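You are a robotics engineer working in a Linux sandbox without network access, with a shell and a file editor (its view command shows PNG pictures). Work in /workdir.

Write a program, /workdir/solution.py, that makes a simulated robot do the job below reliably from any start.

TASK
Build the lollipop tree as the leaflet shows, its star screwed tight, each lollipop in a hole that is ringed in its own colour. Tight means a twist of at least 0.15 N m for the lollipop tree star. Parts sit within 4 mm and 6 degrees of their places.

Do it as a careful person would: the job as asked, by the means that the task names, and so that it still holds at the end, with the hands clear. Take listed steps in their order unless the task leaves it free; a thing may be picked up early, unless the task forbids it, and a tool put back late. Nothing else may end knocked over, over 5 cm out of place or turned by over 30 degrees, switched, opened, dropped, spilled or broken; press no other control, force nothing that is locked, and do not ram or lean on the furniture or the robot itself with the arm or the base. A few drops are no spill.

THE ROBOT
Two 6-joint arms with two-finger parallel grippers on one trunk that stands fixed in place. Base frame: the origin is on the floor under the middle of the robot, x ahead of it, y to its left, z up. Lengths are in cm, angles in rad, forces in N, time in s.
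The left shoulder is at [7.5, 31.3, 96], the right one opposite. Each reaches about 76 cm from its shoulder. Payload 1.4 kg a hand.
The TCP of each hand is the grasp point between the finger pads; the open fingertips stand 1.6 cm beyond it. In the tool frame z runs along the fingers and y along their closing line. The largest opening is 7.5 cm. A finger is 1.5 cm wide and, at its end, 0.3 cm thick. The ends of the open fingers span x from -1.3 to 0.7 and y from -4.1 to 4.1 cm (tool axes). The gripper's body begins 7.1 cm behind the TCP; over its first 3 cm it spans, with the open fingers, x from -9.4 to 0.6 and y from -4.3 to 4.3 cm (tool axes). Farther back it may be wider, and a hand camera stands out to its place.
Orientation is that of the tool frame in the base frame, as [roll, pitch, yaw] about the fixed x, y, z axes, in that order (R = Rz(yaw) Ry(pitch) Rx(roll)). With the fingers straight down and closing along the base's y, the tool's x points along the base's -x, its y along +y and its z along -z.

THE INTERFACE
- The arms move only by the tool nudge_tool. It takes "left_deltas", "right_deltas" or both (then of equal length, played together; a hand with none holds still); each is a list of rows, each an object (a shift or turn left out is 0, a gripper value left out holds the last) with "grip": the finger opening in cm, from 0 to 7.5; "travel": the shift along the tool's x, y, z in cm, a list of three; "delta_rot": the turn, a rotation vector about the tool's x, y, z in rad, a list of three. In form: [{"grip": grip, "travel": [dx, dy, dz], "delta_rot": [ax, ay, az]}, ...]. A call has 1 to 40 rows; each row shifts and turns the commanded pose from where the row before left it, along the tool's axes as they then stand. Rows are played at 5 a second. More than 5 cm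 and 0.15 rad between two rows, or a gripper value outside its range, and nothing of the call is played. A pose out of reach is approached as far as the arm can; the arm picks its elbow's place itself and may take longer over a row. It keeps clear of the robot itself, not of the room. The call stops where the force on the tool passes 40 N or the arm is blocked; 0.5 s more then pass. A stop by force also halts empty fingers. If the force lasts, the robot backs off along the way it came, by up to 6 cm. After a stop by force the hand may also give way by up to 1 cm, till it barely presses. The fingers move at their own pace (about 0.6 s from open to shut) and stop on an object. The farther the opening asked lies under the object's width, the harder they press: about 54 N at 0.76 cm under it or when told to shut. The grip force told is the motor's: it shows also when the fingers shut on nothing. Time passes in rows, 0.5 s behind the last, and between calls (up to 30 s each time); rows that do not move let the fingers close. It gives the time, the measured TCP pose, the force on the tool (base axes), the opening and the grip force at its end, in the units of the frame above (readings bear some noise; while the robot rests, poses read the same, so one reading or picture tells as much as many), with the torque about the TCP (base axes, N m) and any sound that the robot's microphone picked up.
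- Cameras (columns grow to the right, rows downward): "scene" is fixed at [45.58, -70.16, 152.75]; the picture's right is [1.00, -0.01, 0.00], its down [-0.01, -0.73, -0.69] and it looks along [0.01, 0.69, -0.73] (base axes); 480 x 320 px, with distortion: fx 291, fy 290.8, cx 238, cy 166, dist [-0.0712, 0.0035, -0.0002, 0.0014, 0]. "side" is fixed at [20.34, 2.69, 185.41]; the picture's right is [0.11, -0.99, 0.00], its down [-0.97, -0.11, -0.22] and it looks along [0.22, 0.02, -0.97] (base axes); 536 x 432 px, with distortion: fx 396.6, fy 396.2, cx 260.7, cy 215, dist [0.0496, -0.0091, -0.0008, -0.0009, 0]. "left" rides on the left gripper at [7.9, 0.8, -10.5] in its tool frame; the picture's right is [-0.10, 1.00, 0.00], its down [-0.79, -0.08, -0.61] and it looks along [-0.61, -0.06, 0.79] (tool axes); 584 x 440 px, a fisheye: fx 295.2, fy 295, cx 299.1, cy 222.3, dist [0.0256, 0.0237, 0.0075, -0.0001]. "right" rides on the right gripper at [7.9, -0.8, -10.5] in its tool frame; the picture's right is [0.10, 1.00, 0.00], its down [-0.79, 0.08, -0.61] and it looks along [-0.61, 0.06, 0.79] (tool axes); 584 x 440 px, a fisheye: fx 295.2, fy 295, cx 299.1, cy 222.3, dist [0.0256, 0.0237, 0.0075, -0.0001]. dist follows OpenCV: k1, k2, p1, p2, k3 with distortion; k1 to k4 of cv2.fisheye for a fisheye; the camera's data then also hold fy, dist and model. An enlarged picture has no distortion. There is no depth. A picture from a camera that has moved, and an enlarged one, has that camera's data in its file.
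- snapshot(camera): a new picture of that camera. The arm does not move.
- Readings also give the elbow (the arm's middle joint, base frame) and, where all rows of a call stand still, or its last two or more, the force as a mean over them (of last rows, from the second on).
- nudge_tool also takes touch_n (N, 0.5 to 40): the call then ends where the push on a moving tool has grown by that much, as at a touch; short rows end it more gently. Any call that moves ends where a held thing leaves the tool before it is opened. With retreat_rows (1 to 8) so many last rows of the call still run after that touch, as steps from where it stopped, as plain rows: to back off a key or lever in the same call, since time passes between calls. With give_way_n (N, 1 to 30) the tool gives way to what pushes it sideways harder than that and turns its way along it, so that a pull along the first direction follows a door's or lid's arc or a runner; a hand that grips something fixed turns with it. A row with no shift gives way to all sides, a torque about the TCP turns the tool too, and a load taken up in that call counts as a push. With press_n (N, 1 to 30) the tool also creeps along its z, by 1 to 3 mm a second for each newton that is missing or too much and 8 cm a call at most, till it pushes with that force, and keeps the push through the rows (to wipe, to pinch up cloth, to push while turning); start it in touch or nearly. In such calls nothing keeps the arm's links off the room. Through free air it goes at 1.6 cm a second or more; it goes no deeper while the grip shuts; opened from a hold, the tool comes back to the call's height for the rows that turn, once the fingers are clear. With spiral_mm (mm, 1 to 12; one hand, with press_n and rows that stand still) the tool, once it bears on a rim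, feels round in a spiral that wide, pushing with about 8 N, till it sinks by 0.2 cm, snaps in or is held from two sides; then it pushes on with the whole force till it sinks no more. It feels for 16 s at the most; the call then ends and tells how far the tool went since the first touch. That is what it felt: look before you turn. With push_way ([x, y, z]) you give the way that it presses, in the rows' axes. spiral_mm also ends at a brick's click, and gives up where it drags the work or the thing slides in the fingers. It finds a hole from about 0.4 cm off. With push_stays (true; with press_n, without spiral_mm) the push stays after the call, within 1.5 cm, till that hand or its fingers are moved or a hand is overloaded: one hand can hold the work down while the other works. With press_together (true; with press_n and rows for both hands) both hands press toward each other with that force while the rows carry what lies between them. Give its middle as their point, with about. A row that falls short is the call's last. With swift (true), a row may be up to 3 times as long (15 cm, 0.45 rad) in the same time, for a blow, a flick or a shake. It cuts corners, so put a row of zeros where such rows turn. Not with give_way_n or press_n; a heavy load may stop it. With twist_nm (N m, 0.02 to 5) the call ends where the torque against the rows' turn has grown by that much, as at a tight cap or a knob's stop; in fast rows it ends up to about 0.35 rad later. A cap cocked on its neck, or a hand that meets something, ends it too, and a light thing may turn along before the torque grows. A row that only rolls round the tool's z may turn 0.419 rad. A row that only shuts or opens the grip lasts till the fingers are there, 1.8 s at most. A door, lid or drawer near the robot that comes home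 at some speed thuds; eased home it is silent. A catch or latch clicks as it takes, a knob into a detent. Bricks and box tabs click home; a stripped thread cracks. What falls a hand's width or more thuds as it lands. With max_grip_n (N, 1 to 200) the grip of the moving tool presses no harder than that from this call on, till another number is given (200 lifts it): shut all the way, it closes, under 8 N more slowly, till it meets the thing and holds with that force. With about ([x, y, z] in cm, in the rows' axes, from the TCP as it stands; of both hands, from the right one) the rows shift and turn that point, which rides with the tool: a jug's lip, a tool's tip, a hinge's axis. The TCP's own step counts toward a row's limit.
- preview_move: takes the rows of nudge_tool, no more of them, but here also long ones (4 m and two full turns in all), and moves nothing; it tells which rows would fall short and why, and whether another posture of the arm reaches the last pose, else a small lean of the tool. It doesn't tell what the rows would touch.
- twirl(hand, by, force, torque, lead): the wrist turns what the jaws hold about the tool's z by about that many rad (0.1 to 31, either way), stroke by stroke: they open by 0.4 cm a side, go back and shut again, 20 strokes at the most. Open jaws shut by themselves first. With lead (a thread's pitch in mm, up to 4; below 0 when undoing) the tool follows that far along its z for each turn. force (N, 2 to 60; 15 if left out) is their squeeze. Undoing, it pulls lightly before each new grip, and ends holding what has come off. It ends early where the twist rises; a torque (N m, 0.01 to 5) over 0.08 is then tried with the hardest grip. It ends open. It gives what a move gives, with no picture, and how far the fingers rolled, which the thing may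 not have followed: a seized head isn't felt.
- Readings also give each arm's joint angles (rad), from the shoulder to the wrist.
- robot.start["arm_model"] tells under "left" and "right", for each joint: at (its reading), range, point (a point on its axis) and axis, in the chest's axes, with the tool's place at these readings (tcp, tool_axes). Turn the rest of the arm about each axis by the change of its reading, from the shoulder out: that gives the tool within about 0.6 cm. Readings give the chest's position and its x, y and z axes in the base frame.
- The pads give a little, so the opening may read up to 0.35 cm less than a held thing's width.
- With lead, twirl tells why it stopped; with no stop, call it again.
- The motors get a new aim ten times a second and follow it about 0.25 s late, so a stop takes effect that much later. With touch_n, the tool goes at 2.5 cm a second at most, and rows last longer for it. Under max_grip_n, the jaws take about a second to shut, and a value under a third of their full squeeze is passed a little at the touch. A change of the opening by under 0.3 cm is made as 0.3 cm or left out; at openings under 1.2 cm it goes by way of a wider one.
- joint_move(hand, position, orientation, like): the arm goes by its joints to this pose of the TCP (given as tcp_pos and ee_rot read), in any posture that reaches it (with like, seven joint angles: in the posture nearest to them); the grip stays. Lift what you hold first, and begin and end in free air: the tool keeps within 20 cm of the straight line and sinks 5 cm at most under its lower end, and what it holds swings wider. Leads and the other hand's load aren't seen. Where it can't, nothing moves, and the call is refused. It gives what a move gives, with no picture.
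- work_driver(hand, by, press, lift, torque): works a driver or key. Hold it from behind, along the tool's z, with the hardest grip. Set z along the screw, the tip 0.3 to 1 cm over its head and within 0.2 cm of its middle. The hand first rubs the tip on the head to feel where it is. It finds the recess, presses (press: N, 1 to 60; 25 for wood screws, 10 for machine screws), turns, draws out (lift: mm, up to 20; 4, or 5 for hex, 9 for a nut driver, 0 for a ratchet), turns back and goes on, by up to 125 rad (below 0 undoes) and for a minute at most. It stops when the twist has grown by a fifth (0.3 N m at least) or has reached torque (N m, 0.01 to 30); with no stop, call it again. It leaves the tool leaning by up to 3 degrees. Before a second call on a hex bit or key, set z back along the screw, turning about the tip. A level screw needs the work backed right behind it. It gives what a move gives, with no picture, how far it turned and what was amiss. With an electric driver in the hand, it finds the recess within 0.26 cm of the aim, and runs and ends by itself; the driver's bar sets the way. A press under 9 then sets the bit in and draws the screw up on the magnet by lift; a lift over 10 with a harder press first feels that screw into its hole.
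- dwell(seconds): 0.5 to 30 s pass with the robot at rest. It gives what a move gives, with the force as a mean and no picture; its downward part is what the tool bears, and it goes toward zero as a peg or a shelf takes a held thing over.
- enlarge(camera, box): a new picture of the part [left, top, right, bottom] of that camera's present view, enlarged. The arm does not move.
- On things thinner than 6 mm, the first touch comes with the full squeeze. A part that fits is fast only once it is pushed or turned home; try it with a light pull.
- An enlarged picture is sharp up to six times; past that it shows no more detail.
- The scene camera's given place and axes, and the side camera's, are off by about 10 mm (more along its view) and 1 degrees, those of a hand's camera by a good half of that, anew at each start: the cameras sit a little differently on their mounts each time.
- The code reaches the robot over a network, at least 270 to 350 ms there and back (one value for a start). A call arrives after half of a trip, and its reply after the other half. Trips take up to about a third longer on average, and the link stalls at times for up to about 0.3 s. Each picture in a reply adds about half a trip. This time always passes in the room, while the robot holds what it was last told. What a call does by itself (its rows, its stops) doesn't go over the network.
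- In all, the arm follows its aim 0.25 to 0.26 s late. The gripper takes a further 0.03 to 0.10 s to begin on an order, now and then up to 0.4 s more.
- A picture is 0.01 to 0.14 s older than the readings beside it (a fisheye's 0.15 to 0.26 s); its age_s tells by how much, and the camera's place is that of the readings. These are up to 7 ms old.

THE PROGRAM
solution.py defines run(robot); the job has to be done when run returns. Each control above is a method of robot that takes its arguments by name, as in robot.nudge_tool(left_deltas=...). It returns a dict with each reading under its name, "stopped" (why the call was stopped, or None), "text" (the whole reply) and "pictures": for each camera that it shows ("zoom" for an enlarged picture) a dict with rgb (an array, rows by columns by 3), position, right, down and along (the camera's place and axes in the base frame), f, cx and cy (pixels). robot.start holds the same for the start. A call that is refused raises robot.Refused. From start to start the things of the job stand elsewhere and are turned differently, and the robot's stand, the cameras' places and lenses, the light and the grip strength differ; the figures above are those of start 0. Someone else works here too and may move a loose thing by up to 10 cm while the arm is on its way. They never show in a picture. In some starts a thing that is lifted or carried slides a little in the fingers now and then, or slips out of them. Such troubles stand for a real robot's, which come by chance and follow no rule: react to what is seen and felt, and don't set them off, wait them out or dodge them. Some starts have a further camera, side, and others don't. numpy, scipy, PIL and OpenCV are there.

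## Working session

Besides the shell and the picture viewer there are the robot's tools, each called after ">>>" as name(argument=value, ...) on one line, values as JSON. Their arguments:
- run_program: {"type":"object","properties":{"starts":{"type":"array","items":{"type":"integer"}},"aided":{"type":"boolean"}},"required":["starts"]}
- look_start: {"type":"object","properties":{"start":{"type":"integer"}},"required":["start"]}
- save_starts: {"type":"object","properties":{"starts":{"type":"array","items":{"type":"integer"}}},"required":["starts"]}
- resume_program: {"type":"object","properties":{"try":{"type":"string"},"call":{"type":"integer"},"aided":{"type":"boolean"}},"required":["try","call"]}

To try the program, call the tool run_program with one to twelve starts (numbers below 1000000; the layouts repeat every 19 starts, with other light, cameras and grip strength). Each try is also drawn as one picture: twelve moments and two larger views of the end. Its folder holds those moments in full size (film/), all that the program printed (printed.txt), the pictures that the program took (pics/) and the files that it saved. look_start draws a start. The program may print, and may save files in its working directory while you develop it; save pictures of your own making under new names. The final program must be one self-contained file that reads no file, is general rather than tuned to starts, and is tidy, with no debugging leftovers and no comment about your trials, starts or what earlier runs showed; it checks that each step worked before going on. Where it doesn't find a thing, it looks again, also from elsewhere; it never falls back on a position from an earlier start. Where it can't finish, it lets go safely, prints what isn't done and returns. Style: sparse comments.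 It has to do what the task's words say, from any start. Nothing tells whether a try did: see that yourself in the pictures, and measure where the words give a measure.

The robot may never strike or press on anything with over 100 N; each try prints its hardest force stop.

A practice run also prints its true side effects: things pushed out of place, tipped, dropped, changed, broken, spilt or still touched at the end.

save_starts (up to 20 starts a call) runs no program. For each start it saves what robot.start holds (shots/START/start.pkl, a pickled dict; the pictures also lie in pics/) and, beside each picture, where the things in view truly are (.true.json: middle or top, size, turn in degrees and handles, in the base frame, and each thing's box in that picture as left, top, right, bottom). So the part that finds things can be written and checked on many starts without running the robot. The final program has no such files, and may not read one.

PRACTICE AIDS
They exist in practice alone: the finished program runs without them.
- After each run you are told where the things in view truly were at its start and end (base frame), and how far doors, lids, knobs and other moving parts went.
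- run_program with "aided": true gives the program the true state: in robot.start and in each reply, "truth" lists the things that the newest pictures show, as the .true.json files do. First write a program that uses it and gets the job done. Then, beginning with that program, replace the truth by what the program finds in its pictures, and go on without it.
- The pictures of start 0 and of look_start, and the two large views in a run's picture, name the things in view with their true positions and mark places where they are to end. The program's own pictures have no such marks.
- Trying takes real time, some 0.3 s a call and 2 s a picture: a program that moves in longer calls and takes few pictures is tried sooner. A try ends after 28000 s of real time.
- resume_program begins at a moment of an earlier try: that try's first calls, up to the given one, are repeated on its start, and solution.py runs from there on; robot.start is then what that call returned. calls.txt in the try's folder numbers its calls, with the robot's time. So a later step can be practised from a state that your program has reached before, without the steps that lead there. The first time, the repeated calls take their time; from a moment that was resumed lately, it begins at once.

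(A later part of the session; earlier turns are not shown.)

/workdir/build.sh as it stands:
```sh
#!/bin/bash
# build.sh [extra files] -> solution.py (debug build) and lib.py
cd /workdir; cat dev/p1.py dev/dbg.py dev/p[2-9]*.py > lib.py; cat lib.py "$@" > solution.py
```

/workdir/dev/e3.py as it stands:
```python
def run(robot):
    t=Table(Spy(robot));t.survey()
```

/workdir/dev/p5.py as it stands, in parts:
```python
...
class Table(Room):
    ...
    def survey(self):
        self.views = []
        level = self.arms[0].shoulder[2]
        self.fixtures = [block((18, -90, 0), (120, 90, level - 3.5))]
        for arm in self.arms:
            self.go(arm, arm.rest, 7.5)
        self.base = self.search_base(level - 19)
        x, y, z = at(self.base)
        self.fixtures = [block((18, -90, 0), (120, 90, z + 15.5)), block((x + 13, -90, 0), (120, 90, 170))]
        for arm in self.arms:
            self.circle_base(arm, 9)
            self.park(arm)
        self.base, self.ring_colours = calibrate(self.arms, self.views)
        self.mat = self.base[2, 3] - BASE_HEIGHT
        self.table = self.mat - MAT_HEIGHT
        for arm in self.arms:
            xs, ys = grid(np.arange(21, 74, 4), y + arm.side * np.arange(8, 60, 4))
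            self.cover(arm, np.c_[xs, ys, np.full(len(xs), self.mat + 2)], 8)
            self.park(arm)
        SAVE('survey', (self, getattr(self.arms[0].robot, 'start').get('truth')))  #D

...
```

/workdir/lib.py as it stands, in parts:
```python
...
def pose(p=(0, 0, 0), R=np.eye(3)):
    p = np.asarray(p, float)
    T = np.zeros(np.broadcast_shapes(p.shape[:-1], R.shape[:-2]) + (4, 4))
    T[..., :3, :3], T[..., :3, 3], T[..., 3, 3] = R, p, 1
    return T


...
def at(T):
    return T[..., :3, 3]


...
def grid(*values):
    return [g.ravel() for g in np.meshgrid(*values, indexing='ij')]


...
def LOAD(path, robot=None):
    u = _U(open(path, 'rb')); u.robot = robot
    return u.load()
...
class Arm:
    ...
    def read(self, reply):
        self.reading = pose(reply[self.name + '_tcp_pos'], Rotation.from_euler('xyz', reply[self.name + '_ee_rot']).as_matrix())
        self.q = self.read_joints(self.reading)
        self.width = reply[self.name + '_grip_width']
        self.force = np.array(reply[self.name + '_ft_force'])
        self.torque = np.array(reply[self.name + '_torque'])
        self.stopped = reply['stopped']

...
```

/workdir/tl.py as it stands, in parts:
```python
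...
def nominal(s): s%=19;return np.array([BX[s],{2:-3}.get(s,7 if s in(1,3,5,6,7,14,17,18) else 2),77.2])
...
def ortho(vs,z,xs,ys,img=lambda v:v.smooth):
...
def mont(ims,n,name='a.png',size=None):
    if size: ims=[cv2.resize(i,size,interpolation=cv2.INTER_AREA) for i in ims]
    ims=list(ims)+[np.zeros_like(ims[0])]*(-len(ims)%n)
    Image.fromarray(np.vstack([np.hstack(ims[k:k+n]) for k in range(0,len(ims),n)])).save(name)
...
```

View /workdir/a.png

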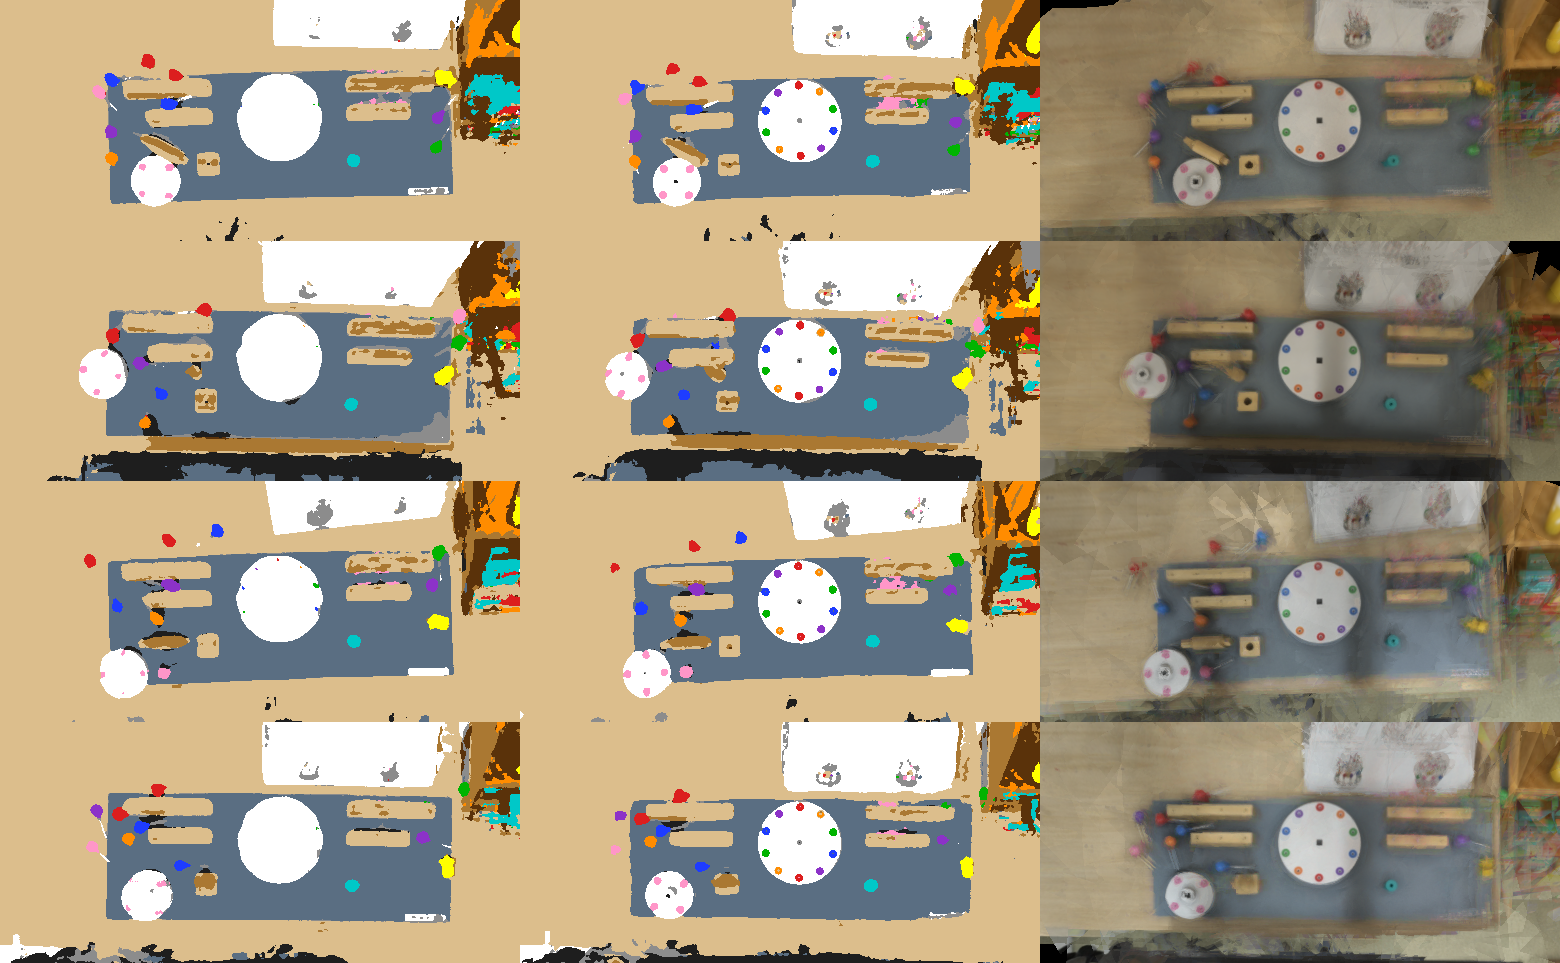

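```bash
cd /workdir && python - <<'E'
s=open('dev/p5.py').read()
s=s.replace("xs, ys = grid(np.arange(21, 74, 4), y + arm.side * np.arange(8, 60, 4))","xs, ys = grid(x + np.arange(-17, 17, 3), y + arm.side * np.arange(16, 47, 3))")
open('dev/p5.py','w').write(s)
E
./build.sh dev/e3.py
```

```text
(no output)
```

>>> run_program(starts=[1,2,3,4,5,6,7,8,9,11,13,15], aided=true)

```text
start 1: the program ran to its end; ended at 154 s after 76 calls; force stops 0; side effects: none; picture: runs/015_start1/film.png
truly, at the start (base frame, cm): lollipop tree trunk middle [23.0, 31.3, 82.0], turned 64.0 degrees; lollipop tree upper tier middle [32.5, 38.0, 76.4], turned -90.0 degrees; lollipop tree bead middle [33.0, -11.0, 76.2], turned -90.0 degrees; red ball lollipop middle [47.7, 42.3, 76.2], turned -8.0 degrees; orange ball lollipop middle [51.6, -17.4, 79.3], turned -90.0 degrees; green ball lollipop middle [44.4, -23.6, 79.3], turned -90.0 degrees; blue ball lollipop middle [39.5, 25.4, 76.2], turned 0.0 degrees; purple ball lollipop middle [38.2, -32.6, 76.2], turned 22.0 degrees; red ball lollipop middle [69.5, 17.5, 74.9], turned 8.0 degrees; orange ball lollipop middle [42.1, 38.7, 76.2], turned 166.0 degrees; green ball lollipop middle [51.6, -29.4, 79.3], turned -90.0 degrees; blue ball lollipop middle [34.6, 48.2, 75.3], turned -178.0 degrees; purple ball lollipop middle [41.4, 49.4, 76.2], turned -76.0 degrees; pink ball lollipop middle [54.2, -36.4, 75.3], turned 85.0 degrees; pink ball lollipop middle [49.1, 47.6, 76.2], turned -118.0 degrees; pink ball lollipop middle [51.4, -11.4, 79.3], turned -90.0 degrees
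truly, at the end (base frame, cm): lollipop tree trunk middle [23.0, 31.3, 82.0], turned 64.0 degrees; lollipop tree upper tier middle [32.5, 38.0, 76.4], turned -90.0 degrees; lollipop tree bead middle [33.0, -11.0, 76.2], turned -90.0 degrees; red ball lollipop middle [47.7, 42.3, 76.2], turned -8.0 degrees; orange ball lollipop middle [51.6, -17.4, 79.3], turned -90.0 degrees; green ball lollipop middle [44.4, -23.6, 79.3], turned -90.0 degrees; blue ball lollipop middle [39.5, 25.4, 76.2], turned 0.0 degrees; purple ball lollipop middle [38.2, -32.6, 76.2], turned 22.0 degrees; red ball lollipop middle [69.5, 17.5, 74.9], turned 8.0 degrees; orange ball lollipop middle [42.1, 38.7, 76.2], turned 166.0 degrees; green ball lollipop middle [51.6, -29.4, 79.3], turned -90.0 degrees; blue ball lollipop middle [34.6, 48.2, 75.3], turned -178.0 degrees; purple ball lollipop middle [41.4, 49.4, 76.2], turned -76.0 degrees; pink ball lollipop middle [54.2, -36.4, 75.3], turned 85.0 degrees; pink ball lollipop middle [49.1, 47.6, 76.2], turned -118.0 degrees; pink ball lollipop middle [51.4, -11.4, 79.3], turned -90.0 degrees

start 2: the program ran to its end; ended at 150 s after 76 calls; force stops 0; side effects: none; picture: runs/015_start2/film.png
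truly, at the start (base frame, cm): lollipop tree trunk middle [37.3, 20.5, 82.9], turned -50.0 degrees; lollipop tree upper tier middle [43.3, 33.6, 76.4], turned 44.0 degrees; lollipop tree bead middle [43.0, -21.0, 76.2], turned -90.0 degrees; red ball lollipop middle [55.3, 40.5, 76.2], turned -40.0 degrees; orange ball lollipop middle [57.7, -46.1, 76.2], turned -113.0 degrees; green ball lollipop middle [54.4, -33.6, 79.3], turned -90.0 degrees; blue ball lollipop middle [66.7, 31.9, 76.2], turned -25.0 degrees; purple ball lollipop middle [66.6, -44.4, 76.2], turned -121.0 degrees; red ball lollipop middle [45.6, 19.9, 76.2], turned 46.0 degrees; orange ball lollipop middle [56.7, 19.1, 76.1], turned -172.0 degrees; green ball lollipop middle [61.6, -39.4, 79.3], turned -90.0 degrees; blue ball lollipop middle [61.6, 21.4, 79.3], turned -90.0 degrees; purple ball lollipop middle [54.6, 27.6, 79.3], turned -90.0 degrees; pink ball lollipop middle [54.6, -21.5, 79.3], turned -90.0 degrees; pink ball lollipop middle [60.5, 41.9, 76.2], turned 30.0 degrees; pink ball lollipop middle [61.4, -21.4, 79.3], turned -90.0 degrees
truly, at the end (base frame, cm): lollipop tree trunk middle [37.3, 20.5, 82.9], turned -50.0 degrees; lollipop tree upper tier middle [43.3, 33.6, 76.4], turned 44.0 degrees; lollipop tree bead middle [43.0, -21.0, 76.2], turned -90.0 degrees; red ball lollipop middle [55.3, 40.5, 76.2], turned -40.0 degrees; orange ball lollipop middle [57.7, -46.1, 76.2], turned -113.0 degrees; green ball lollipop middle [54.4, -33.6, 79.3], turned -90.0 degrees; blue ball lollipop middle [66.7, 31.9, 76.2], turned -25.0 degrees; purple ball lollipop middle [66.6, -44.4, 76.2], turned -121.0 degrees; red ball lollipop middle [45.6, 19.9, 76.2], turned 46.0 degrees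; orange ball lollipop middle [56.7, 19.1, 76.1], turned -172.0 degrees; green ball lollipop middle [61.6, -39.4, 79.3], turned -90.0 degrees; blue ball lollipop middle [61.6, 21.4, 79.3], turned -90.0 degrees; purple ball lollipop middle [54.6, 27.6, 79.3], turned -90.0 degrees; pink ball lollipop middle [54.6, -21.5, 79.3], turned -90.0 degrees; pink ball lollipop middle [60.5, 41.9, 76.2], turned 30.0 degrees; pink ball lollipop middle [61.4, -21.4, 79.3], turned -90.0 degrees

start 3: the program ran to its end; ended at 154 s after 76 calls; force stops 0; side effects: none; picture: runs/015_start3/film.png
truly, at the start (base frame, cm): lollipop tree trunk middle [33.9, 25.9, 82.9], turned -30.0 degrees; lollipop tree upper tier middle [34.9, 42.2, 76.4], turned 60.0 degrees; lollipop tree bead middle [38.0, -11.0, 76.2], turned -90.0 degrees; red ball lollipop middle [57.3, 46.8, 76.2], turned -114.0 degrees; orange ball lollipop middle [56.6, -17.4, 79.3], turned -90.0 degrees; green ball lollipop middle [44.3, -32.2, 76.2], turned 90.0 degrees; blue ball lollipop middle [42.7, 27.3, 76.2], turned 25.0 degrees; purple ball lollipop middle [56.6, -23.4, 79.3], turned -90.0 degrees; red ball lollipop middle [59.4, 26.6, 76.2], turned 18.0 degrees; orange ball lollipop middle [53.2, 39.0, 76.2], turned 10.0 degrees; green ball lollipop middle [59.5, -32.9, 76.2], turned -15.0 degrees; blue ball lollipop middle [56.6, 31.4, 79.3], turned -90.0 degrees; purple ball lollipop middle [47.3, 51.3, 76.2], turned -50.0 degrees; pink ball lollipop middle [49.6, -11.5, 79.3], turned -90.0 degrees; pink ball lollipop middle [46.8, 42.5, 76.2], turned 72.0 degrees; pink ball lollipop middle [56.4, -11.4, 79.3], turned -90.0 degrees
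truly, at the end (base frame, cm): lollipop tree trunk middle [33.9, 25.9, 82.9], turned -30.0 degrees; lollipop tree upper tier middle [34.9, 42.2, 76.4], turned 60.0 degrees; lollipop tree bead middle [38.0, -11.0, 76.2], turned -90.0 degrees; red ball lollipop middle [57.3, 46.8, 76.2], turned -114.0 degrees; orange ball lollipop middle [56.6, -17.4, 79.3], turned -90.0 degrees; green ball lollipop middle [44.3, -32.2, 76.2], turned 90.0 degrees; blue ball lollipop middle [42.7, 27.3, 76.2], turned 25.0 degrees; purple ball lollipop middle [56.6, -23.4, 79.3], turned -90.0 degrees; red ball lollipop middle [59.4, 26.6, 76.2], turned 18.0 degrees; orange ball lollipop middle [53.2, 39.0, 76.2], turned 10.0 degrees; green ball lollipop middle [59.5, -32.9, 76.2], turned -15.0 degrees; blue ball lollipop middle [56.6, 31.4, 79.3], turned -90.0 degrees; purple ball lollipop middle [47.3, 51.3, 76.2], turned -50.0 degrees; pink ball lollipop middle [49.6, -11.5, 79.3], turned -90.0 degrees; pink ball lollipop middle [46.8, 42.5, 76.2], turned 72.0 degrees; pink ball lollipop middle [56.4, -11.4, 79.3], turned -90.0 degrees

start 4: the program ran to its end; ended at 153 s after 76 calls; force stops 0; side effects: none; picture: runs/015_start4/film.png
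truly, at the start (base frame, cm): lollipop tree trunk middle [38.0, 20.0, 83.0], turned -90.0 degrees; lollipop tree upper tier middle [36.7, 30.1, 76.4], turned 99.0 degrees; lollipop tree bead middle [38.0, -16.0, 76.2], turned -90.0 degrees; red ball lollipop middle [70.7, 32.7, 74.9], turned 162.0 degrees; orange ball lollipop middle [56.6, -22.4, 79.3], turned -90.0 degrees; green ball lollipop middle [49.4, -28.6, 79.3], turned -90.0 degrees; blue ball lollipop middle [60.5, 43.4, 75.3], turned 99.0 degrees; purple ball lollipop middle [54.7, -39.7, 76.2], turned -109.0 degrees; red ball lollipop middle [61.2, 24.0, 75.3], turned 131.0 degrees; orange ball lollipop middle [41.6, 43.4, 75.3], turned -160.0 degrees; green ball lollipop middle [60.8, -39.1, 76.2], turned -118.0 degrees; blue ball lollipop middle [56.6, 26.4, 79.3], turned -90.0 degrees; purple ball lollipop middle [47.5, 40.8, 76.2], turned 49.0 degrees; pink ball lollipop middle [49.6, -16.5, 79.3], turned -90.0 degrees; pink ball lollipop middle [53.9, 44.7, 76.2], turned -24.0 degrees; pink ball lollipop middle [56.4, -16.4, 79.3], turned -90.0 degrees
truly, at the end (base frame, cm): lollipop tree trunk middle [38.0, 20.0, 83.0], turned -90.0 degrees; lollipop tree upper tier middle [36.7, 30.1, 76.4], turned 99.0 degrees; lollipop tree bead middle [38.0, -16.0, 76.2], turned -90.0 degrees; red ball lollipop middle [70.7, 32.7, 74.9], turned 162.0 degrees; orange ball lollipop middle [56.6, -22.4, 79.3], turned -90.0 degrees; green ball lollipop middle [49.4, -28.6, 79.3], turned -90.0 degrees; blue ball lollipop middle [60.5, 43.4, 75.3], turned 99.0 degrees; purple ball lollipop middle [54.7, -39.7, 76.2], turned -109.0 degrees; red ball lollipop middle [61.2, 24.0, 75.3], turned 131.0 degrees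; orange ball lollipop middle [41.6, 43.4, 75.3], turned -160.0 degrees; green ball lollipop middle [60.8, -39.1, 76.2], turned -118.0 degrees; blue ball lollipop middle [56.6, 26.4, 79.3], turned -90.0 degrees; purple ball lollipop middle [47.5, 40.8, 76.2], turned 49.0 degrees; pink ball lollipop middle [49.6, -16.5, 79.3], turned -90.0 degrees; pink ball lollipop middle [53.9, 44.7, 76.2], turned -24.0 degrees; pink ball lollipop middle [56.4, -16.4, 79.3], turned -90.0 degrees

start 5: the program ran to its end; ended at 164 s after 78 calls; force stops 0; side effects: none; picture: runs/015_start5/film.png
truly, at the start (base frame, cm): lollipop tree trunk middle [65.4, 37.8, 75.5], turned -87.0 degrees; lollipop tree upper tier middle [32.7, 43.0, 76.4], turned 37.0 degrees; lollipop tree bead middle [33.0, -11.0, 76.2], turned -90.0 degrees; red ball lollipop middle [51.4, 43.4, 79.3], turned -90.0 degrees; orange ball lollipop middle [47.0, -32.6, 76.2], turned -90.0 degrees; green ball lollipop middle [31.0, -31.3, 76.2], turned -1.0 degrees; blue ball lollipop middle [37.1, 30.9, 76.2], turned 76.0 degrees; purple ball lollipop middle [52.2, -31.6, 76.2], turned 85.0 degrees; red ball lollipop middle [63.8, 26.7, 75.3], turned 144.0 degrees; orange ball lollipop middle [44.4, 31.4, 79.3], turned -90.0 degrees; green ball lollipop middle [39.6, -31.6, 76.2], turned 136.0 degrees; blue ball lollipop middle [45.8, 43.5, 76.2], turned -140.0 degrees; purple ball lollipop middle [57.5, 25.7, 75.3], turned 98.0 degrees; pink ball lollipop middle [44.6, -11.5, 79.3], turned -90.0 degrees; pink ball lollipop middle [47.8, 48.9, 75.3], turned 169.0 degrees; pink ball lollipop middle [51.4, -11.4, 79.3], turned -90.0 degrees
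truly, at the end (base frame, cm): lollipop tree trunk middle [65.4, 37.8, 75.5], turned -87.0 degrees; lollipop tree upper tier middle [32.7, 43.0, 76.4], turned 37.0 degrees; lollipop tree bead middle [33.0, -11.0, 76.2], turned -90.0 degrees; red ball lollipop middle [51.4, 43.4, 79.3], turned -90.0 degrees; orange ball lollipop middle [47.0, -32.6, 76.2], turned -90.0 degrees; green ball lollipop middle [31.0, -31.3, 76.2], turned -1.0 degrees; blue ball lollipop middle [37.1, 30.9, 76.2], turned 76.0 degrees; purple ball lollipop middle [52.2, -31.6, 76.2], turned 85.0 degrees; red ball lollipop middle [63.8, 26.7, 75.3], turned 144.0 degrees; orange ball lollipop middle [44.4, 31.4, 79.3], turned -90.0 degrees; green ball lollipop middle [39.6, -31.6, 76.2], turned 136.0 degrees; blue ball lollipop middle [45.8, 43.5, 76.2], turned -140.0 degrees; purple ball lollipop middle [57.5, 25.7, 75.3], turned 98.0 degrees; pink ball lollipop middle [44.6, -11.5, 79.3], turned -90.0 degrees; pink ball lollipop middle [47.8, 48.9, 75.3], turned 169.0 degrees; pink ball lollipop middle [51.4, -11.4, 79.3], turned -90.0 degrees

start 6: the program ran to its end; ended at 154 s after 76 calls; force stops 0; side effects: none; picture: runs/015_start6/film.png
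truly, at the start (base frame, cm): lollipop tree trunk middle [33.9, 25.9, 82.9], turned 59.0 degrees; lollipop tree upper tier middle [22.1, 42.3, 76.4], turned -171.0 degrees; lollipop tree bead middle [28.0, -11.0, 76.2], turned -90.0 degrees; red ball lollipop middle [43.0, 48.9, 76.2], turned 60.0 degrees; orange ball lollipop middle [43.5, -35.3, 75.3], turned 19.0 degrees; green ball lollipop middle [28.4, -32.0, 76.2], turned -20.0 degrees; blue ball lollipop middle [26.5, 28.9, 76.2], turned -59.0 degrees; purple ball lollipop middle [46.6, -23.4, 79.3], turned -90.0 degrees; red ball lollipop middle [46.8, 23.8, 77.3], turned -10.0 degrees; orange ball lollipop middle [40.2, 29.9, 78.0], turned 61.0 degrees; green ball lollipop middle [50.2, -35.5, 76.2], turned -152.0 degrees; blue ball lollipop middle [44.1, 35.6, 75.8], turned -9.0 degrees; purple ball lollipop middle [40.6, 42.0, 76.2], turned 91.0 degrees; pink ball lollipop middle [39.6, -11.5, 79.3], turned -90.0 degrees; pink ball lollipop middle [35.3, 50.4, 76.2], turned -69.0 degrees; pink ball lollipop middle [34.5, -35.1, 76.2], turned -113.0 degrees
truly, at the end (base frame, cm): lollipop tree trunk middle [33.9, 25.9, 82.9], turned 59.0 degrees; lollipop tree upper tier middle [22.1, 42.3, 76.4], turned -171.0 degrees; lollipop tree bead middle [28.0, -11.0, 76.2], turned -90.0 degrees; red ball lollipop middle [43.0, 48.9, 76.2], turned 60.0 degrees; orange ball lollipop middle [43.5, -35.3, 75.3], turned 19.0 degrees; green ball lollipop middle [28.4, -32.0, 76.2], turned -20.0 degrees; blue ball lollipop middle [26.5, 28.9, 76.2], turned -59.0 degrees; purple ball lollipop middle [46.6, -23.4, 79.3], turned -90.0 degrees; red ball lollipop middle [46.8, 23.8, 77.3], turned -10.0 degrees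; orange ball lollipop middle [40.2, 29.9, 78.0], turned 61.0 degrees; green ball lollipop middle [50.2, -35.5, 76.2], turned -152.0 degrees; blue ball lollipop middle [44.1, 35.6, 75.8], turned -9.0 degrees; purple ball lollipop middle [40.6, 42.0, 76.2], turned 91.0 degrees; pink ball lollipop middle [39.6, -11.5, 79.3], turned -90.0 degrees; pink ball lollipop middle [35.3, 50.4, 76.2], turned -69.0 degrees; pink ball lollipop middle [34.5, -35.1, 76.2], turned -113.0 degrees

start 7: the program ran to its end; ended at 159 s after 78 calls; force stops 0; side effects: none; picture: runs/015_start7/film.png
truly, at the start (base frame, cm): lollipop tree trunk middle [33.5, 26.5, 82.9], turned 147.0 degrees; lollipop tree upper tier middle [32.4, 39.0, 76.4], turned -105.0 degrees; lollipop tree bead middle [38.0, -11.0, 76.2], turned -90.0 degrees; red ball lollipop middle [51.6, 38.4, 76.2], turned -145.0 degrees; orange ball lollipop middle [56.6, -17.4, 79.3], turned -90.0 degrees; green ball lollipop middle [51.9, -32.8, 76.2], turned -132.0 degrees; blue ball lollipop middle [61.7, 25.8, 76.2], turned -55.0 degrees; purple ball lollipop middle [56.6, -23.4, 79.3], turned -90.0 degrees; red ball lollipop middle [56.4, 25.6, 79.3], turned -90.0 degrees; orange ball lollipop middle [56.0, 50.4, 76.2], turned 45.0 degrees; green ball lollipop middle [56.6, -29.4, 79.3], turned -90.0 degrees; blue ball lollipop middle [52.3, 31.4, 76.2], turned -178.0 degrees; purple ball lollipop middle [51.1, 43.1, 76.2], turned 30.0 degrees; pink ball lollipop middle [45.1, -35.2, 75.3], turned 47.0 degrees; pink ball lollipop middle [47.1, 32.4, 76.2], turned -8.0 degrees; pink ball lollipop middle [56.4, -11.4, 79.3], turned -90.0 degrees
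truly, at the end (base frame, cm): lollipop tree trunk middle [33.5, 26.5, 82.9], turned 147.0 degrees; lollipop tree upper tier middle [32.4, 39.0, 76.4], turned -105.0 degrees; lollipop tree bead middle [38.0, -11.0, 76.2], turned -90.0 degrees; red ball lollipop middle [51.6, 38.4, 76.2], turned -145.0 degrees; orange ball lollipop middle [56.6, -17.4, 79.3], turned -90.0 degrees; green ball lollipop middle [51.9, -32.8, 76.2], turned -132.0 degrees; blue ball lollipop middle [61.7, 25.8, 76.2], turned -55.0 degrees; purple ball lollipop middle [56.6, -23.4, 79.3], turned -90.0 degrees; red ball lollipop middle [56.4, 25.6, 79.3], turned -90.0 degrees; orange ball lollipop middle [56.0, 50.4, 76.2], turned 45.0 degrees; green ball lollipop middle [56.6, -29.4, 79.3], turned -90.0 degrees; blue ball lollipop middle [52.3, 31.4, 76.2], turned -178.0 degrees; purple ball lollipop middle [51.1, 43.1, 76.2], turned 30.0 degrees; pink ball lollipop middle [45.1, -35.2, 75.3], turned 47.0 degrees; pink ball lollipop middle [47.1, 32.4, 76.2], turned -8.0 degrees; pink ball lollipop middle [56.4, -11.4, 79.3], turned -90.0 degrees

start 8: the program ran to its end; ended at 155 s after 78 calls; force stops 0; side effects: none; picture: runs/015_start8/film.png
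truly, at the start (base frame, cm): lollipop tree trunk middle [36.4, 22.4, 82.9], turned 42.0 degrees; lollipop tree upper tier middle [27.5, 33.0, 76.4], turned -90.0 degrees; lollipop tree bead middle [32.3, -38.0, 76.2], turned 16.0 degrees; red ball lollipop middle [38.2, 39.7, 76.2], turned 160.0 degrees; orange ball lollipop middle [48.2, -40.6, 75.3], turned -38.0 degrees; green ball lollipop middle [39.4, -28.6, 79.3], turned -90.0 degrees; blue ball lollipop middle [21.3, 23.4, 76.2], turned 167.0 degrees; purple ball lollipop middle [40.0, -39.3, 76.2], turned 138.0 degrees; red ball lollipop middle [45.5, 8.8, 78.0], turned -161.0 degrees; orange ball lollipop middle [39.2, 46.2, 75.3], turned 134.0 degrees; green ball lollipop middle [46.6, -34.4, 79.3], turned -90.0 degrees; blue ball lollipop middle [46.7, 42.2, 76.2], turned -112.0 degrees; purple ball lollipop middle [37.6, 33.1, 76.2], turned 160.0 degrees; pink ball lollipop middle [39.6, -16.5, 79.3], turned -90.0 degrees; pink ball lollipop middle [29.5, 43.7, 75.3], turned 175.0 degrees; pink ball lollipop middle [46.4, -16.4, 79.3], turned -90.0 degrees
truly, at the end (base frame, cm): lollipop tree trunk middle [36.4, 22.4, 82.9], turned 42.0 degrees; lollipop tree upper tier middle [27.5, 33.0, 76.4], turned -90.0 degrees; lollipop tree bead middle [32.3, -38.0, 76.2], turned 16.0 degrees; red ball lollipop middle [38.2, 39.7, 76.2], turned 160.0 degrees; orange ball lollipop middle [48.2, -40.6, 75.3], turned -38.0 degrees; green ball lollipop middle [39.4, -28.6, 79.3], turned -90.0 degrees; blue ball lollipop middle [21.3, 23.4, 76.2], turned 167.0 degrees; purple ball lollipop middle [40.0, -39.3, 76.2], turned 138.0 degrees; red ball lollipop middle [45.5, 8.8, 78.0], turned -161.0 degrees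; orange ball lollipop middle [39.2, 46.2, 75.3], turned 134.0 degrees; green ball lollipop middle [46.6, -34.4, 79.3], turned -90.0 degrees; blue ball lollipop middle [46.7, 42.2, 76.2], turned -112.0 degrees; purple ball lollipop middle [37.6, 33.1, 76.2], turned 160.0 degrees; pink ball lollipop middle [39.6, -16.5, 79.3], turned -90.0 degrees; pink ball lollipop middle [29.5, 43.7, 75.3], turned 175.0 degrees; pink ball lollipop middle [46.4, -16.4, 79.3], turned -90.0 degrees

start 9: the program ran to its end; ended at 155 s after 76 calls; force stops 0; side effects: none; picture: runs/015_start9/film.png
truly, at the start (base frame, cm): lollipop tree trunk middle [23.0, 20.5, 82.0], turned 106.0 degrees; lollipop tree upper tier middle [34.0, 33.2, 76.4], turned 164.0 degrees; lollipop tree bead middle [33.0, -16.0, 76.2], turned -90.0 degrees; red ball lollipop middle [45.0, 46.7, 75.3], turned 171.0 degrees; orange ball lollipop middle [51.6, -22.4, 79.3], turned -90.0 degrees; green ball lollipop middle [43.7, -37.5, 76.2], turned 87.0 degrees; blue ball lollipop middle [38.7, 21.4, 76.2], turned 9.0 degrees; purple ball lollipop middle [49.4, -39.3, 75.3], turned 1.0 degrees; red ball lollipop middle [54.7, 21.1, 76.2], turned 17.0 degrees; orange ball lollipop middle [44.4, 26.4, 79.3], turned -90.0 degrees; green ball lollipop middle [54.7, -37.2, 75.3], turned 82.0 degrees; blue ball lollipop middle [51.6, 26.4, 79.3], turned -90.0 degrees; purple ball lollipop middle [44.6, 32.6, 79.3], turned -90.0 degrees; pink ball lollipop middle [44.6, -16.5, 79.3], turned -90.0 degrees; pink ball lollipop middle [54.4, 60.8, 74.9], turned 175.0 degrees; pink ball lollipop middle [51.4, -16.4, 79.3], turned -90.0 degrees
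truly, at the end (base frame, cm): lollipop tree trunk middle [23.0, 20.5, 82.0], turned 106.0 degrees; lollipop tree upper tier middle [34.0, 33.2, 76.4], turned 164.0 degrees; lollipop tree bead middle [33.0, -16.0, 76.2], turned -90.0 degrees; red ball lollipop middle [45.0, 46.7, 75.3], turned 171.0 degrees; orange ball lollipop middle [51.6, -22.4, 79.3], turned -90.0 degrees; green ball lollipop middle [43.7, -37.5, 76.2], turned 87.0 degrees; blue ball lollipop middle [38.7, 21.4, 76.2], turned 9.0 degrees; purple ball lollipop middle [49.4, -39.3, 75.3], turned 1.0 degrees; red ball lollipop middle [54.7, 21.1, 76.2], turned 17.0 degrees; orange ball lollipop middle [44.4, 26.4, 79.3], turned -90.0 degrees; green ball lollipop middle [54.7, -37.2, 75.3], turned 82.0 degrees; blue ball lollipop middle [51.6, 26.4, 79.3], turned -90.0 degrees; purple ball lollipop middle [44.6, 32.6, 79.3], turned -90.0 degrees; pink ball lollipop middle [44.6, -16.5, 79.3], turned -90.0 degrees; pink ball lollipop middle [54.4, 60.8, 74.9], turned 175.0 degrees; pink ball lollipop middle [51.4, -16.4, 79.3], turned -90.0 degrees

start 11: the program crashed; ended at 129 s after 59 calls; force stops 0; side effects: none; picture: runs/015_start11/film.png
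truly, at the start (base frame, cm): lollipop tree trunk middle [34.1, 30.5, 77.2], turned -54.0 degrees; lollipop tree upper tier middle [28.3, 36.0, 76.4], turned 21.0 degrees; lollipop tree bead middle [33.0, -16.0, 76.2], turned -90.0 degrees; red ball lollipop middle [44.4, 50.7, 75.3], turned -79.0 degrees; orange ball lollipop middle [39.2, -38.3, 76.2], turned -91.0 degrees; green ball lollipop middle [44.4, -28.6, 79.3], turned -90.0 degrees; blue ball lollipop middle [38.4, 25.3, 75.8], turned 75.0 degrees; purple ball lollipop middle [51.6, -28.4, 79.3], turned -90.0 degrees; red ball lollipop middle [25.4, 23.7, 76.2], turned 161.0 degrees; orange ball lollipop middle [49.0, 21.8, 76.7], turned 14.0 degrees; green ball lollipop middle [50.1, -40.3, 76.2], turned -145.0 degrees; blue ball lollipop middle [46.8, 26.7, 75.8], turned 172.0 degrees; purple ball lollipop middle [44.0, 37.6, 76.2], turned 139.0 degrees; pink ball lollipop middle [44.6, -16.5, 79.3], turned -90.0 degrees; pink ball lollipop middle [51.6, 32.6, 79.3], turned -90.0 degrees; pink ball lollipop middle [51.4, -16.4, 79.3], turned -90.0 degrees
truly, at the end (base frame, cm): lollipop tree trunk middle [34.1, 30.5, 77.2], turned -54.0 degrees; lollipop tree upper tier middle [28.3, 36.0, 76.4], turned 21.0 degrees; lollipop tree bead middle [33.0, -16.0, 76.2], turned -90.0 degrees; red ball lollipop middle [44.4, 50.7, 75.3], turned -79.0 degrees; orange ball lollipop middle [39.2, -38.3, 76.2], turned -91.0 degrees; green ball lollipop middle [44.4, -28.6, 79.3], turned -90.0 degrees; blue ball lollipop middle [38.4, 25.3, 75.8], turned 75.0 degrees; purple ball lollipop middle [51.6, -28.4, 79.3], turned -90.0 degrees; red ball lollipop middle [25.4, 23.7, 76.2], turned 161.0 degrees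; orange ball lollipop middle [49.0, 21.8, 76.7], turned 14.0 degrees; green ball lollipop middle [50.1, -40.3, 76.2], turned -145.0 degrees; blue ball lollipop middle [46.8, 26.7, 75.8], turned 172.0 degrees; purple ball lollipop middle [44.0, 37.6, 76.2], turned 139.0 degrees; pink ball lollipop middle [44.6, -16.5, 79.3], turned -90.0 degrees; pink ball lollipop middle [51.6, 32.6, 79.3], turned -90.0 degrees; pink ball lollipop middle [51.4, -16.4, 79.3], turned -90.0 degrees
Traceback (most recent call last):
  File "solution.py", line 1164, in run
    t=Table(Spy(robot));t.survey()
                        ~~~~~~~~^^
  File "solution.py", line 1101, in survey
    self.cover(arm, np.c_[xs, ys, np.full(len(xs), self.mat + 2)], 8)
    ~~~~~~~~~~^^^^^^^^^^^^^^^^^^^^^^^^^^^^^^^^^^^^^^^^^^^^^^^^^^^^^^^
  File "solution.py", line 1159, in cover
    self.go(arm, q[best], 7.5)
    ~~~~~~~^^^^^^^^^^^^^^^^^^^
  File "solution.py", line 1031, in go
    raise Trouble(f'the {arm.name} arm finds no way')
<run_path>.Trouble: the left arm finds no way

start 13: the program ran to its end; ended at 145 s after 76 calls; force stops 0; side effects: none; picture: runs/015_start13/film.png
truly, at the start (base frame, cm): lollipop tree trunk middle [30.5, 21.8, 82.9], turned 173.0 degrees; lollipop tree upper tier middle [33.8, 37.7, 76.4], turned 11.0 degrees; lollipop tree bead middle [38.0, -16.0, 76.2], turned -90.0 degrees; red ball lollipop middle [50.6, 35.2, 76.2], turned -148.0 degrees; orange ball lollipop middle [56.6, -22.4, 79.3], turned -90.0 degrees; green ball lollipop middle [35.7, -36.4, 76.2], turned -155.0 degrees; blue ball lollipop middle [44.4, 24.0, 76.2], turned 163.0 degrees; purple ball lollipop middle [54.6, -40.1, 76.2], turned 76.0 degrees; red ball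 lollipop middle [65.7, 22.3, 75.3], turned 0.0 degrees; orange ball lollipop middle [43.7, 31.6, 76.2], turned 167.0 degrees; green ball lollipop middle [59.7, -38.2, 75.3], turned 67.0 degrees; blue ball lollipop middle [56.6, 26.4, 79.3], turned -90.0 degrees; purple ball lollipop middle [55.7, 47.4, 75.3], turned -122.0 degrees; pink ball lollipop middle [49.6, -16.5, 79.3], turned -90.0 degrees; pink ball lollipop middle [37.8, 26.5, 76.2], turned 107.0 degrees; pink ball lollipop middle [56.4, -16.4, 79.3], turned -90.0 degrees
truly, at the end (base frame, cm): lollipop tree trunk middle [30.5, 21.8, 82.9], turned 173.0 degrees; lollipop tree upper tier middle [33.8, 37.7, 76.4], turned 11.0 degrees; lollipop tree bead middle [38.0, -16.0, 76.2], turned -90.0 degrees; red ball lollipop middle [50.6, 35.2, 76.2], turned -148.0 degrees; orange ball lollipop middle [56.6, -22.4, 79.3], turned -90.0 degrees; green ball lollipop middle [35.7, -36.4, 76.2], turned -155.0 degrees; blue ball lollipop middle [44.4, 24.0, 76.2], turned 163.0 degrees; purple ball lollipop middle [54.6, -40.1, 76.2], turned 76.0 degrees; red ball lollipop middle [65.7, 22.3, 75.3], turned 0.0 degrees; orange ball lollipop middle [43.7, 31.6, 76.2], turned 167.0 degrees; green ball lollipop middle [59.7, -38.2, 75.3], turned 67.0 degrees; blue ball lollipop middle [56.6, 26.4, 79.3], turned -90.0 degrees; purple ball lollipop middle [55.7, 47.4, 75.3], turned -122.0 degrees; pink ball lollipop middle [49.6, -16.5, 79.3], turned -90.0 degrees; pink ball lollipop middle [37.8, 26.5, 76.2], turned 107.0 degrees; pink ball lollipop middle [56.4, -16.4, 79.3], turned -90.0 degrees

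start 15: the program ran to its end; ended at 155 s after 76 calls; force stops 0; side effects: none; picture: runs/015_start15/film.png
truly, at the start (base frame, cm): lollipop tree trunk middle [46.5, 29.1, 76.3], turned -179.0 degrees; lollipop tree upper tier middle [37.5, 33.0, 76.4], turned -90.0 degrees; lollipop tree bead middle [38.0, -16.0, 76.2], turned -90.0 degrees; red ball lollipop middle [50.9, 41.6, 76.2], turned 3.0 degrees; orange ball lollipop middle [56.6, -22.4, 79.3], turned -90.0 degrees; green ball lollipop middle [46.4, -39.9, 76.2], turned -163.0 degrees; blue ball lollipop middle [69.1, 21.2, 75.3], turned 0.0 degrees; purple ball lollipop middle [56.6, -28.4, 79.3], turned -90.0 degrees; red ball lollipop middle [28.0, 22.4, 76.2], turned 156.0 degrees; orange ball lollipop middle [45.5, 44.1, 75.3], turned 172.0 degrees; green ball lollipop middle [57.7, -40.5, 76.2], turned 141.0 degrees; blue ball lollipop middle [56.6, 26.4, 79.3], turned -90.0 degrees; purple ball lollipop middle [39.1, 43.5, 76.2], turned -104.0 degrees; pink ball lollipop middle [49.6, -16.5, 79.3], turned -90.0 degrees; pink ball lollipop middle [51.9, 31.5, 76.2], turned 15.0 degrees; pink ball lollipop middle [56.4, -16.4, 79.3], turned -90.0 degrees
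truly, at the end (base frame, cm): lollipop tree trunk middle [46.5, 29.1, 76.3], turned -179.0 degrees; lollipop tree upper tier middle [37.5, 33.0, 76.4], turned -90.0 degrees; lollipop tree bead middle [38.0, -16.0, 76.2], turned -90.0 degrees; red ball lollipop middle [50.9, 41.6, 76.2], turned 3.0 degrees; orange ball lollipop middle [56.6, -22.4, 79.3], turned -90.0 degrees; green ball lollipop middle [46.4, -39.9, 76.2], turned -163.0 degrees; blue ball lollipop middle [69.1, 21.2, 75.3], turned 0.0 degrees; purple ball lollipop middle [56.6, -28.4, 79.3], turned -90.0 degrees; red ball lollipop middle [28.0, 22.4, 76.2], turned 156.0 degrees; orange ball lollipop middle [45.5, 44.1, 75.3], turned 172.0 degrees; green ball lollipop middle [57.7, -40.5, 76.2], turned 141.0 degrees; blue ball lollipop middle [56.6, 26.4, 79.3], turned -90.0 degrees; purple ball lollipop middle [39.1, 43.5, 76.2], turned -104.0 degrees; pink ball lollipop middle [49.6, -16.5, 79.3], turned -90.0 degrees; pink ball lollipop middle [51.9, 31.5, 76.2], turned 15.0 degrees; pink ball lollipop middle [56.4, -16.4, 79.3], turned -90.0 degrees
```

>>> run_program(starts=[16,18], aided=true)

```text
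start 16: the program ran to its end; ended at 153 s after 78 calls; force stops 0; side effects: none; picture: runs/016_start16/film.png
truly, at the start (base frame, cm): lollipop tree trunk middle [33.0, 20.0, 83.0], turned -90.0 degrees; lollipop tree upper tier middle [33.2, 31.4, 76.4], turned -38.0 degrees; lollipop tree bead middle [33.0, -16.0, 76.2], turned -90.0 degrees; red ball lollipop middle [45.7, 42.0, 76.2], turned -23.0 degrees; orange ball lollipop middle [51.6, -22.4, 79.3], turned -90.0 degrees; green ball lollipop middle [42.3, -37.0, 76.2], turned 88.0 degrees; blue ball lollipop middle [53.4, 45.7, 75.3], turned 127.0 degrees; purple ball lollipop middle [51.6, -28.4, 79.3], turned -90.0 degrees; red ball lollipop middle [60.6, 21.8, 75.3], turned -29.0 degrees; orange ball lollipop middle [44.4, 26.4, 79.3], turned -90.0 degrees; green ball lollipop middle [42.4, -41.3, 76.2], turned -145.0 degrees; blue ball lollipop middle [40.0, 46.2, 75.3], turned -90.0 degrees; purple ball lollipop middle [50.6, 40.8, 76.2], turned 127.0 degrees; pink ball lollipop middle [44.6, -16.5, 79.3], turned -90.0 degrees; pink ball lollipop middle [35.2, 43.7, 76.2], turned 91.0 degrees; pink ball lollipop middle [51.4, -16.4, 79.3], turned -90.0 degrees
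truly, at the end (base frame, cm): lollipop tree trunk middle [33.0, 20.0, 83.0], turned -90.0 degrees; lollipop tree upper tier middle [33.2, 31.4, 76.4], turned -38.0 degrees; lollipop tree bead middle [33.0, -16.0, 76.2], turned -90.0 degrees; red ball lollipop middle [45.7, 42.0, 76.2], turned -23.0 degrees; orange ball lollipop middle [51.6, -22.4, 79.3], turned -90.0 degrees; green ball lollipop middle [42.3, -37.0, 76.2], turned 88.0 degrees; blue ball lollipop middle [53.4, 45.7, 75.3], turned 127.0 degrees; purple ball lollipop middle [51.6, -28.4, 79.3], turned -90.0 degrees; red ball lollipop middle [60.6, 21.8, 75.3], turned -29.0 degrees; orange ball lollipop middle [44.4, 26.4, 79.3], turned -90.0 degrees; green ball lollipop middle [42.4, -41.3, 76.2], turned -145.0 degrees; blue ball lollipop middle [40.0, 46.2, 75.3], turned -90.0 degrees; purple ball lollipop middle [50.6, 40.8, 76.2], turned 127.0 degrees; pink ball lollipop middle [44.6, -16.5, 79.3], turned -90.0 degrees; pink ball lollipop middle [35.2, 43.7, 76.2], turned 91.0 degrees; pink ball lollipop middle [51.4, -16.4, 79.3], turned -90.0 degrees

start 18: the program ran to its end; ended at 148 s after 76 calls; force stops 0; side effects: none; picture: runs/016_start18/film.png
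truly, at the start (base frame, cm): lollipop tree trunk middle [57.0, 25.8, 82.0], turned -115.0 degrees; lollipop tree upper tier middle [31.1, 47.3, 76.4], turned -23.0 degrees; lollipop tree bead middle [42.6, -33.4, 76.2], turned 2.0 degrees; red ball lollipop middle [42.6, 51.5, 75.3], turned -38.0 degrees; orange ball lollipop middle [51.6, -17.4, 79.3], turned -90.0 degrees; green ball lollipop middle [44.4, -23.6, 79.3], turned -90.0 degrees; blue ball lollipop middle [24.8, 26.1, 76.2], turned -173.0 degrees; purple ball lollipop middle [51.8, -32.8, 76.2], turned -47.0 degrees; red ball lollipop middle [41.6, 25.7, 76.2], turned -15.0 degrees; orange ball lollipop middle [52.9, 48.8, 76.2], turned 52.0 degrees; green ball lollipop middle [35.1, -32.0, 76.2], turned 103.0 degrees; blue ball lollipop middle [51.6, 31.4, 79.3], turned -90.0 degrees; purple ball lollipop middle [48.9, 36.7, 76.2], turned -166.0 degrees; pink ball lollipop middle [44.6, -11.5, 79.3], turned -90.0 degrees; pink ball lollipop middle [39.9, 35.8, 76.2], turned -158.0 degrees; pink ball lollipop middle [51.4, -11.4, 79.3], turned -90.0 degrees
truly, at the end (base frame, cm): lollipop tree trunk middle [57.0, 25.8, 82.0], turned -115.0 degrees; lollipop tree upper tier middle [31.1, 47.3, 76.4], turned -23.0 degrees; lollipop tree bead middle [42.6, -33.4, 76.2], turned 2.0 degrees; red ball lollipop middle [42.6, 51.5, 75.3], turned -38.0 degrees; orange ball lollipop middle [51.6, -17.4, 79.3], turned -90.0 degrees; green ball lollipop middle [44.4, -23.6, 79.3], turned -90.0 degrees; blue ball lollipop middle [24.8, 26.1, 76.2], turned -173.0 degrees; purple ball lollipop middle [51.8, -32.8, 76.2], turned -47.0 degrees; red ball lollipop middle [41.6, 25.7, 76.2], turned -15.0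 degrees; orange ball lollipop middle [52.9, 48.8, 76.2], turned 52.0 degrees; green ball lollipop middle [35.1, -32.0, 76.2], turned 103.0 degrees; blue ball lollipop middle [51.6, 31.4, 79.3], turned -90.0 degrees; purple ball lollipop middle [48.9, 36.7, 76.2], turned -166.0 degrees; pink ball lollipop middle [44.6, -11.5, 79.3], turned -90.0 degrees; pink ball lollipop middle [39.9, 35.8, 76.2], turned -158.0 degrees; pink ball lollipop middle [51.4, -11.4, 79.3], turned -90.0 degrees
```

```bash
cd /workdir; grep -h -v calibration runs/01[56]_start*/log.txt; grep -h calibration runs/01[56]_start*/log.txt | awk '{printf "%s ", $4}'; mkdir -p sv; for d in runs/01[456]_start*; do s=${d##*start}; [ -f $d/survey.pkl ] && cp $d/survey.pkl sv/$s.pkl; done; ls sv; cat >> tl.py <<'E'
import warnings;warnings.filterwarnings('ignore')
ALL=[s for s in range(19) if os.path.exists(f'sv/{s}.pkl')]
def getsv(s):
    t,tr=LOAD(f'sv/{s}.pkl');return t,tr,t.base@pose(-nominal(s)-[.7,0,0])
E
cat > t.py <<'E'
exec(open('tl.py').read())
ims=[]
for s in ALL:
    t,tr,W=getsv(s);x,y,z=at(t.base)
    vs=[v for v in t.views]
    o=np.nanmedian(ortho(t.views[-16:],z-1,np.arange(x-25,x+30,.2),np.arange(y-52,y+62,.2)),0)
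    im=np.ascontiguousarray(np.clip(np.nan_to_num(o)*1.25,0,255).astype(np.uint8)[::-1,::-1]);cv2.putText(im,str(s),(5,25),0,.9,(255,0,0),2);ims.append(im)
mont(ims,3)
E
python t.py
```

```text
57    go left 1 [18.76 31.43 97.23] off 2.95
58    go left 1 [18.76 31.43 97.23] off 2.95
59    go left 1 [18.76 31.43 97.23] off 2.95
15    go left 1 [51.93 12.58 97.55] off 0.61
15    go left 1 [ 43.31   5.93 102.88] off 0.64
0.51 0.48 0.58 0.59 0.51 0.54 0.48 0.51 0.56 0.48 0.5 0.48 0.57 0.51 0.pkl
1.pkl
10.pkl
13.pkl
14.pkl
15.pkl
16.pkl
17.pkl
18.pkl
2.pkl
3.pkl
4.pkl
5.pkl
6.pkl
7.pkl
8.pkl
9.pkl
```

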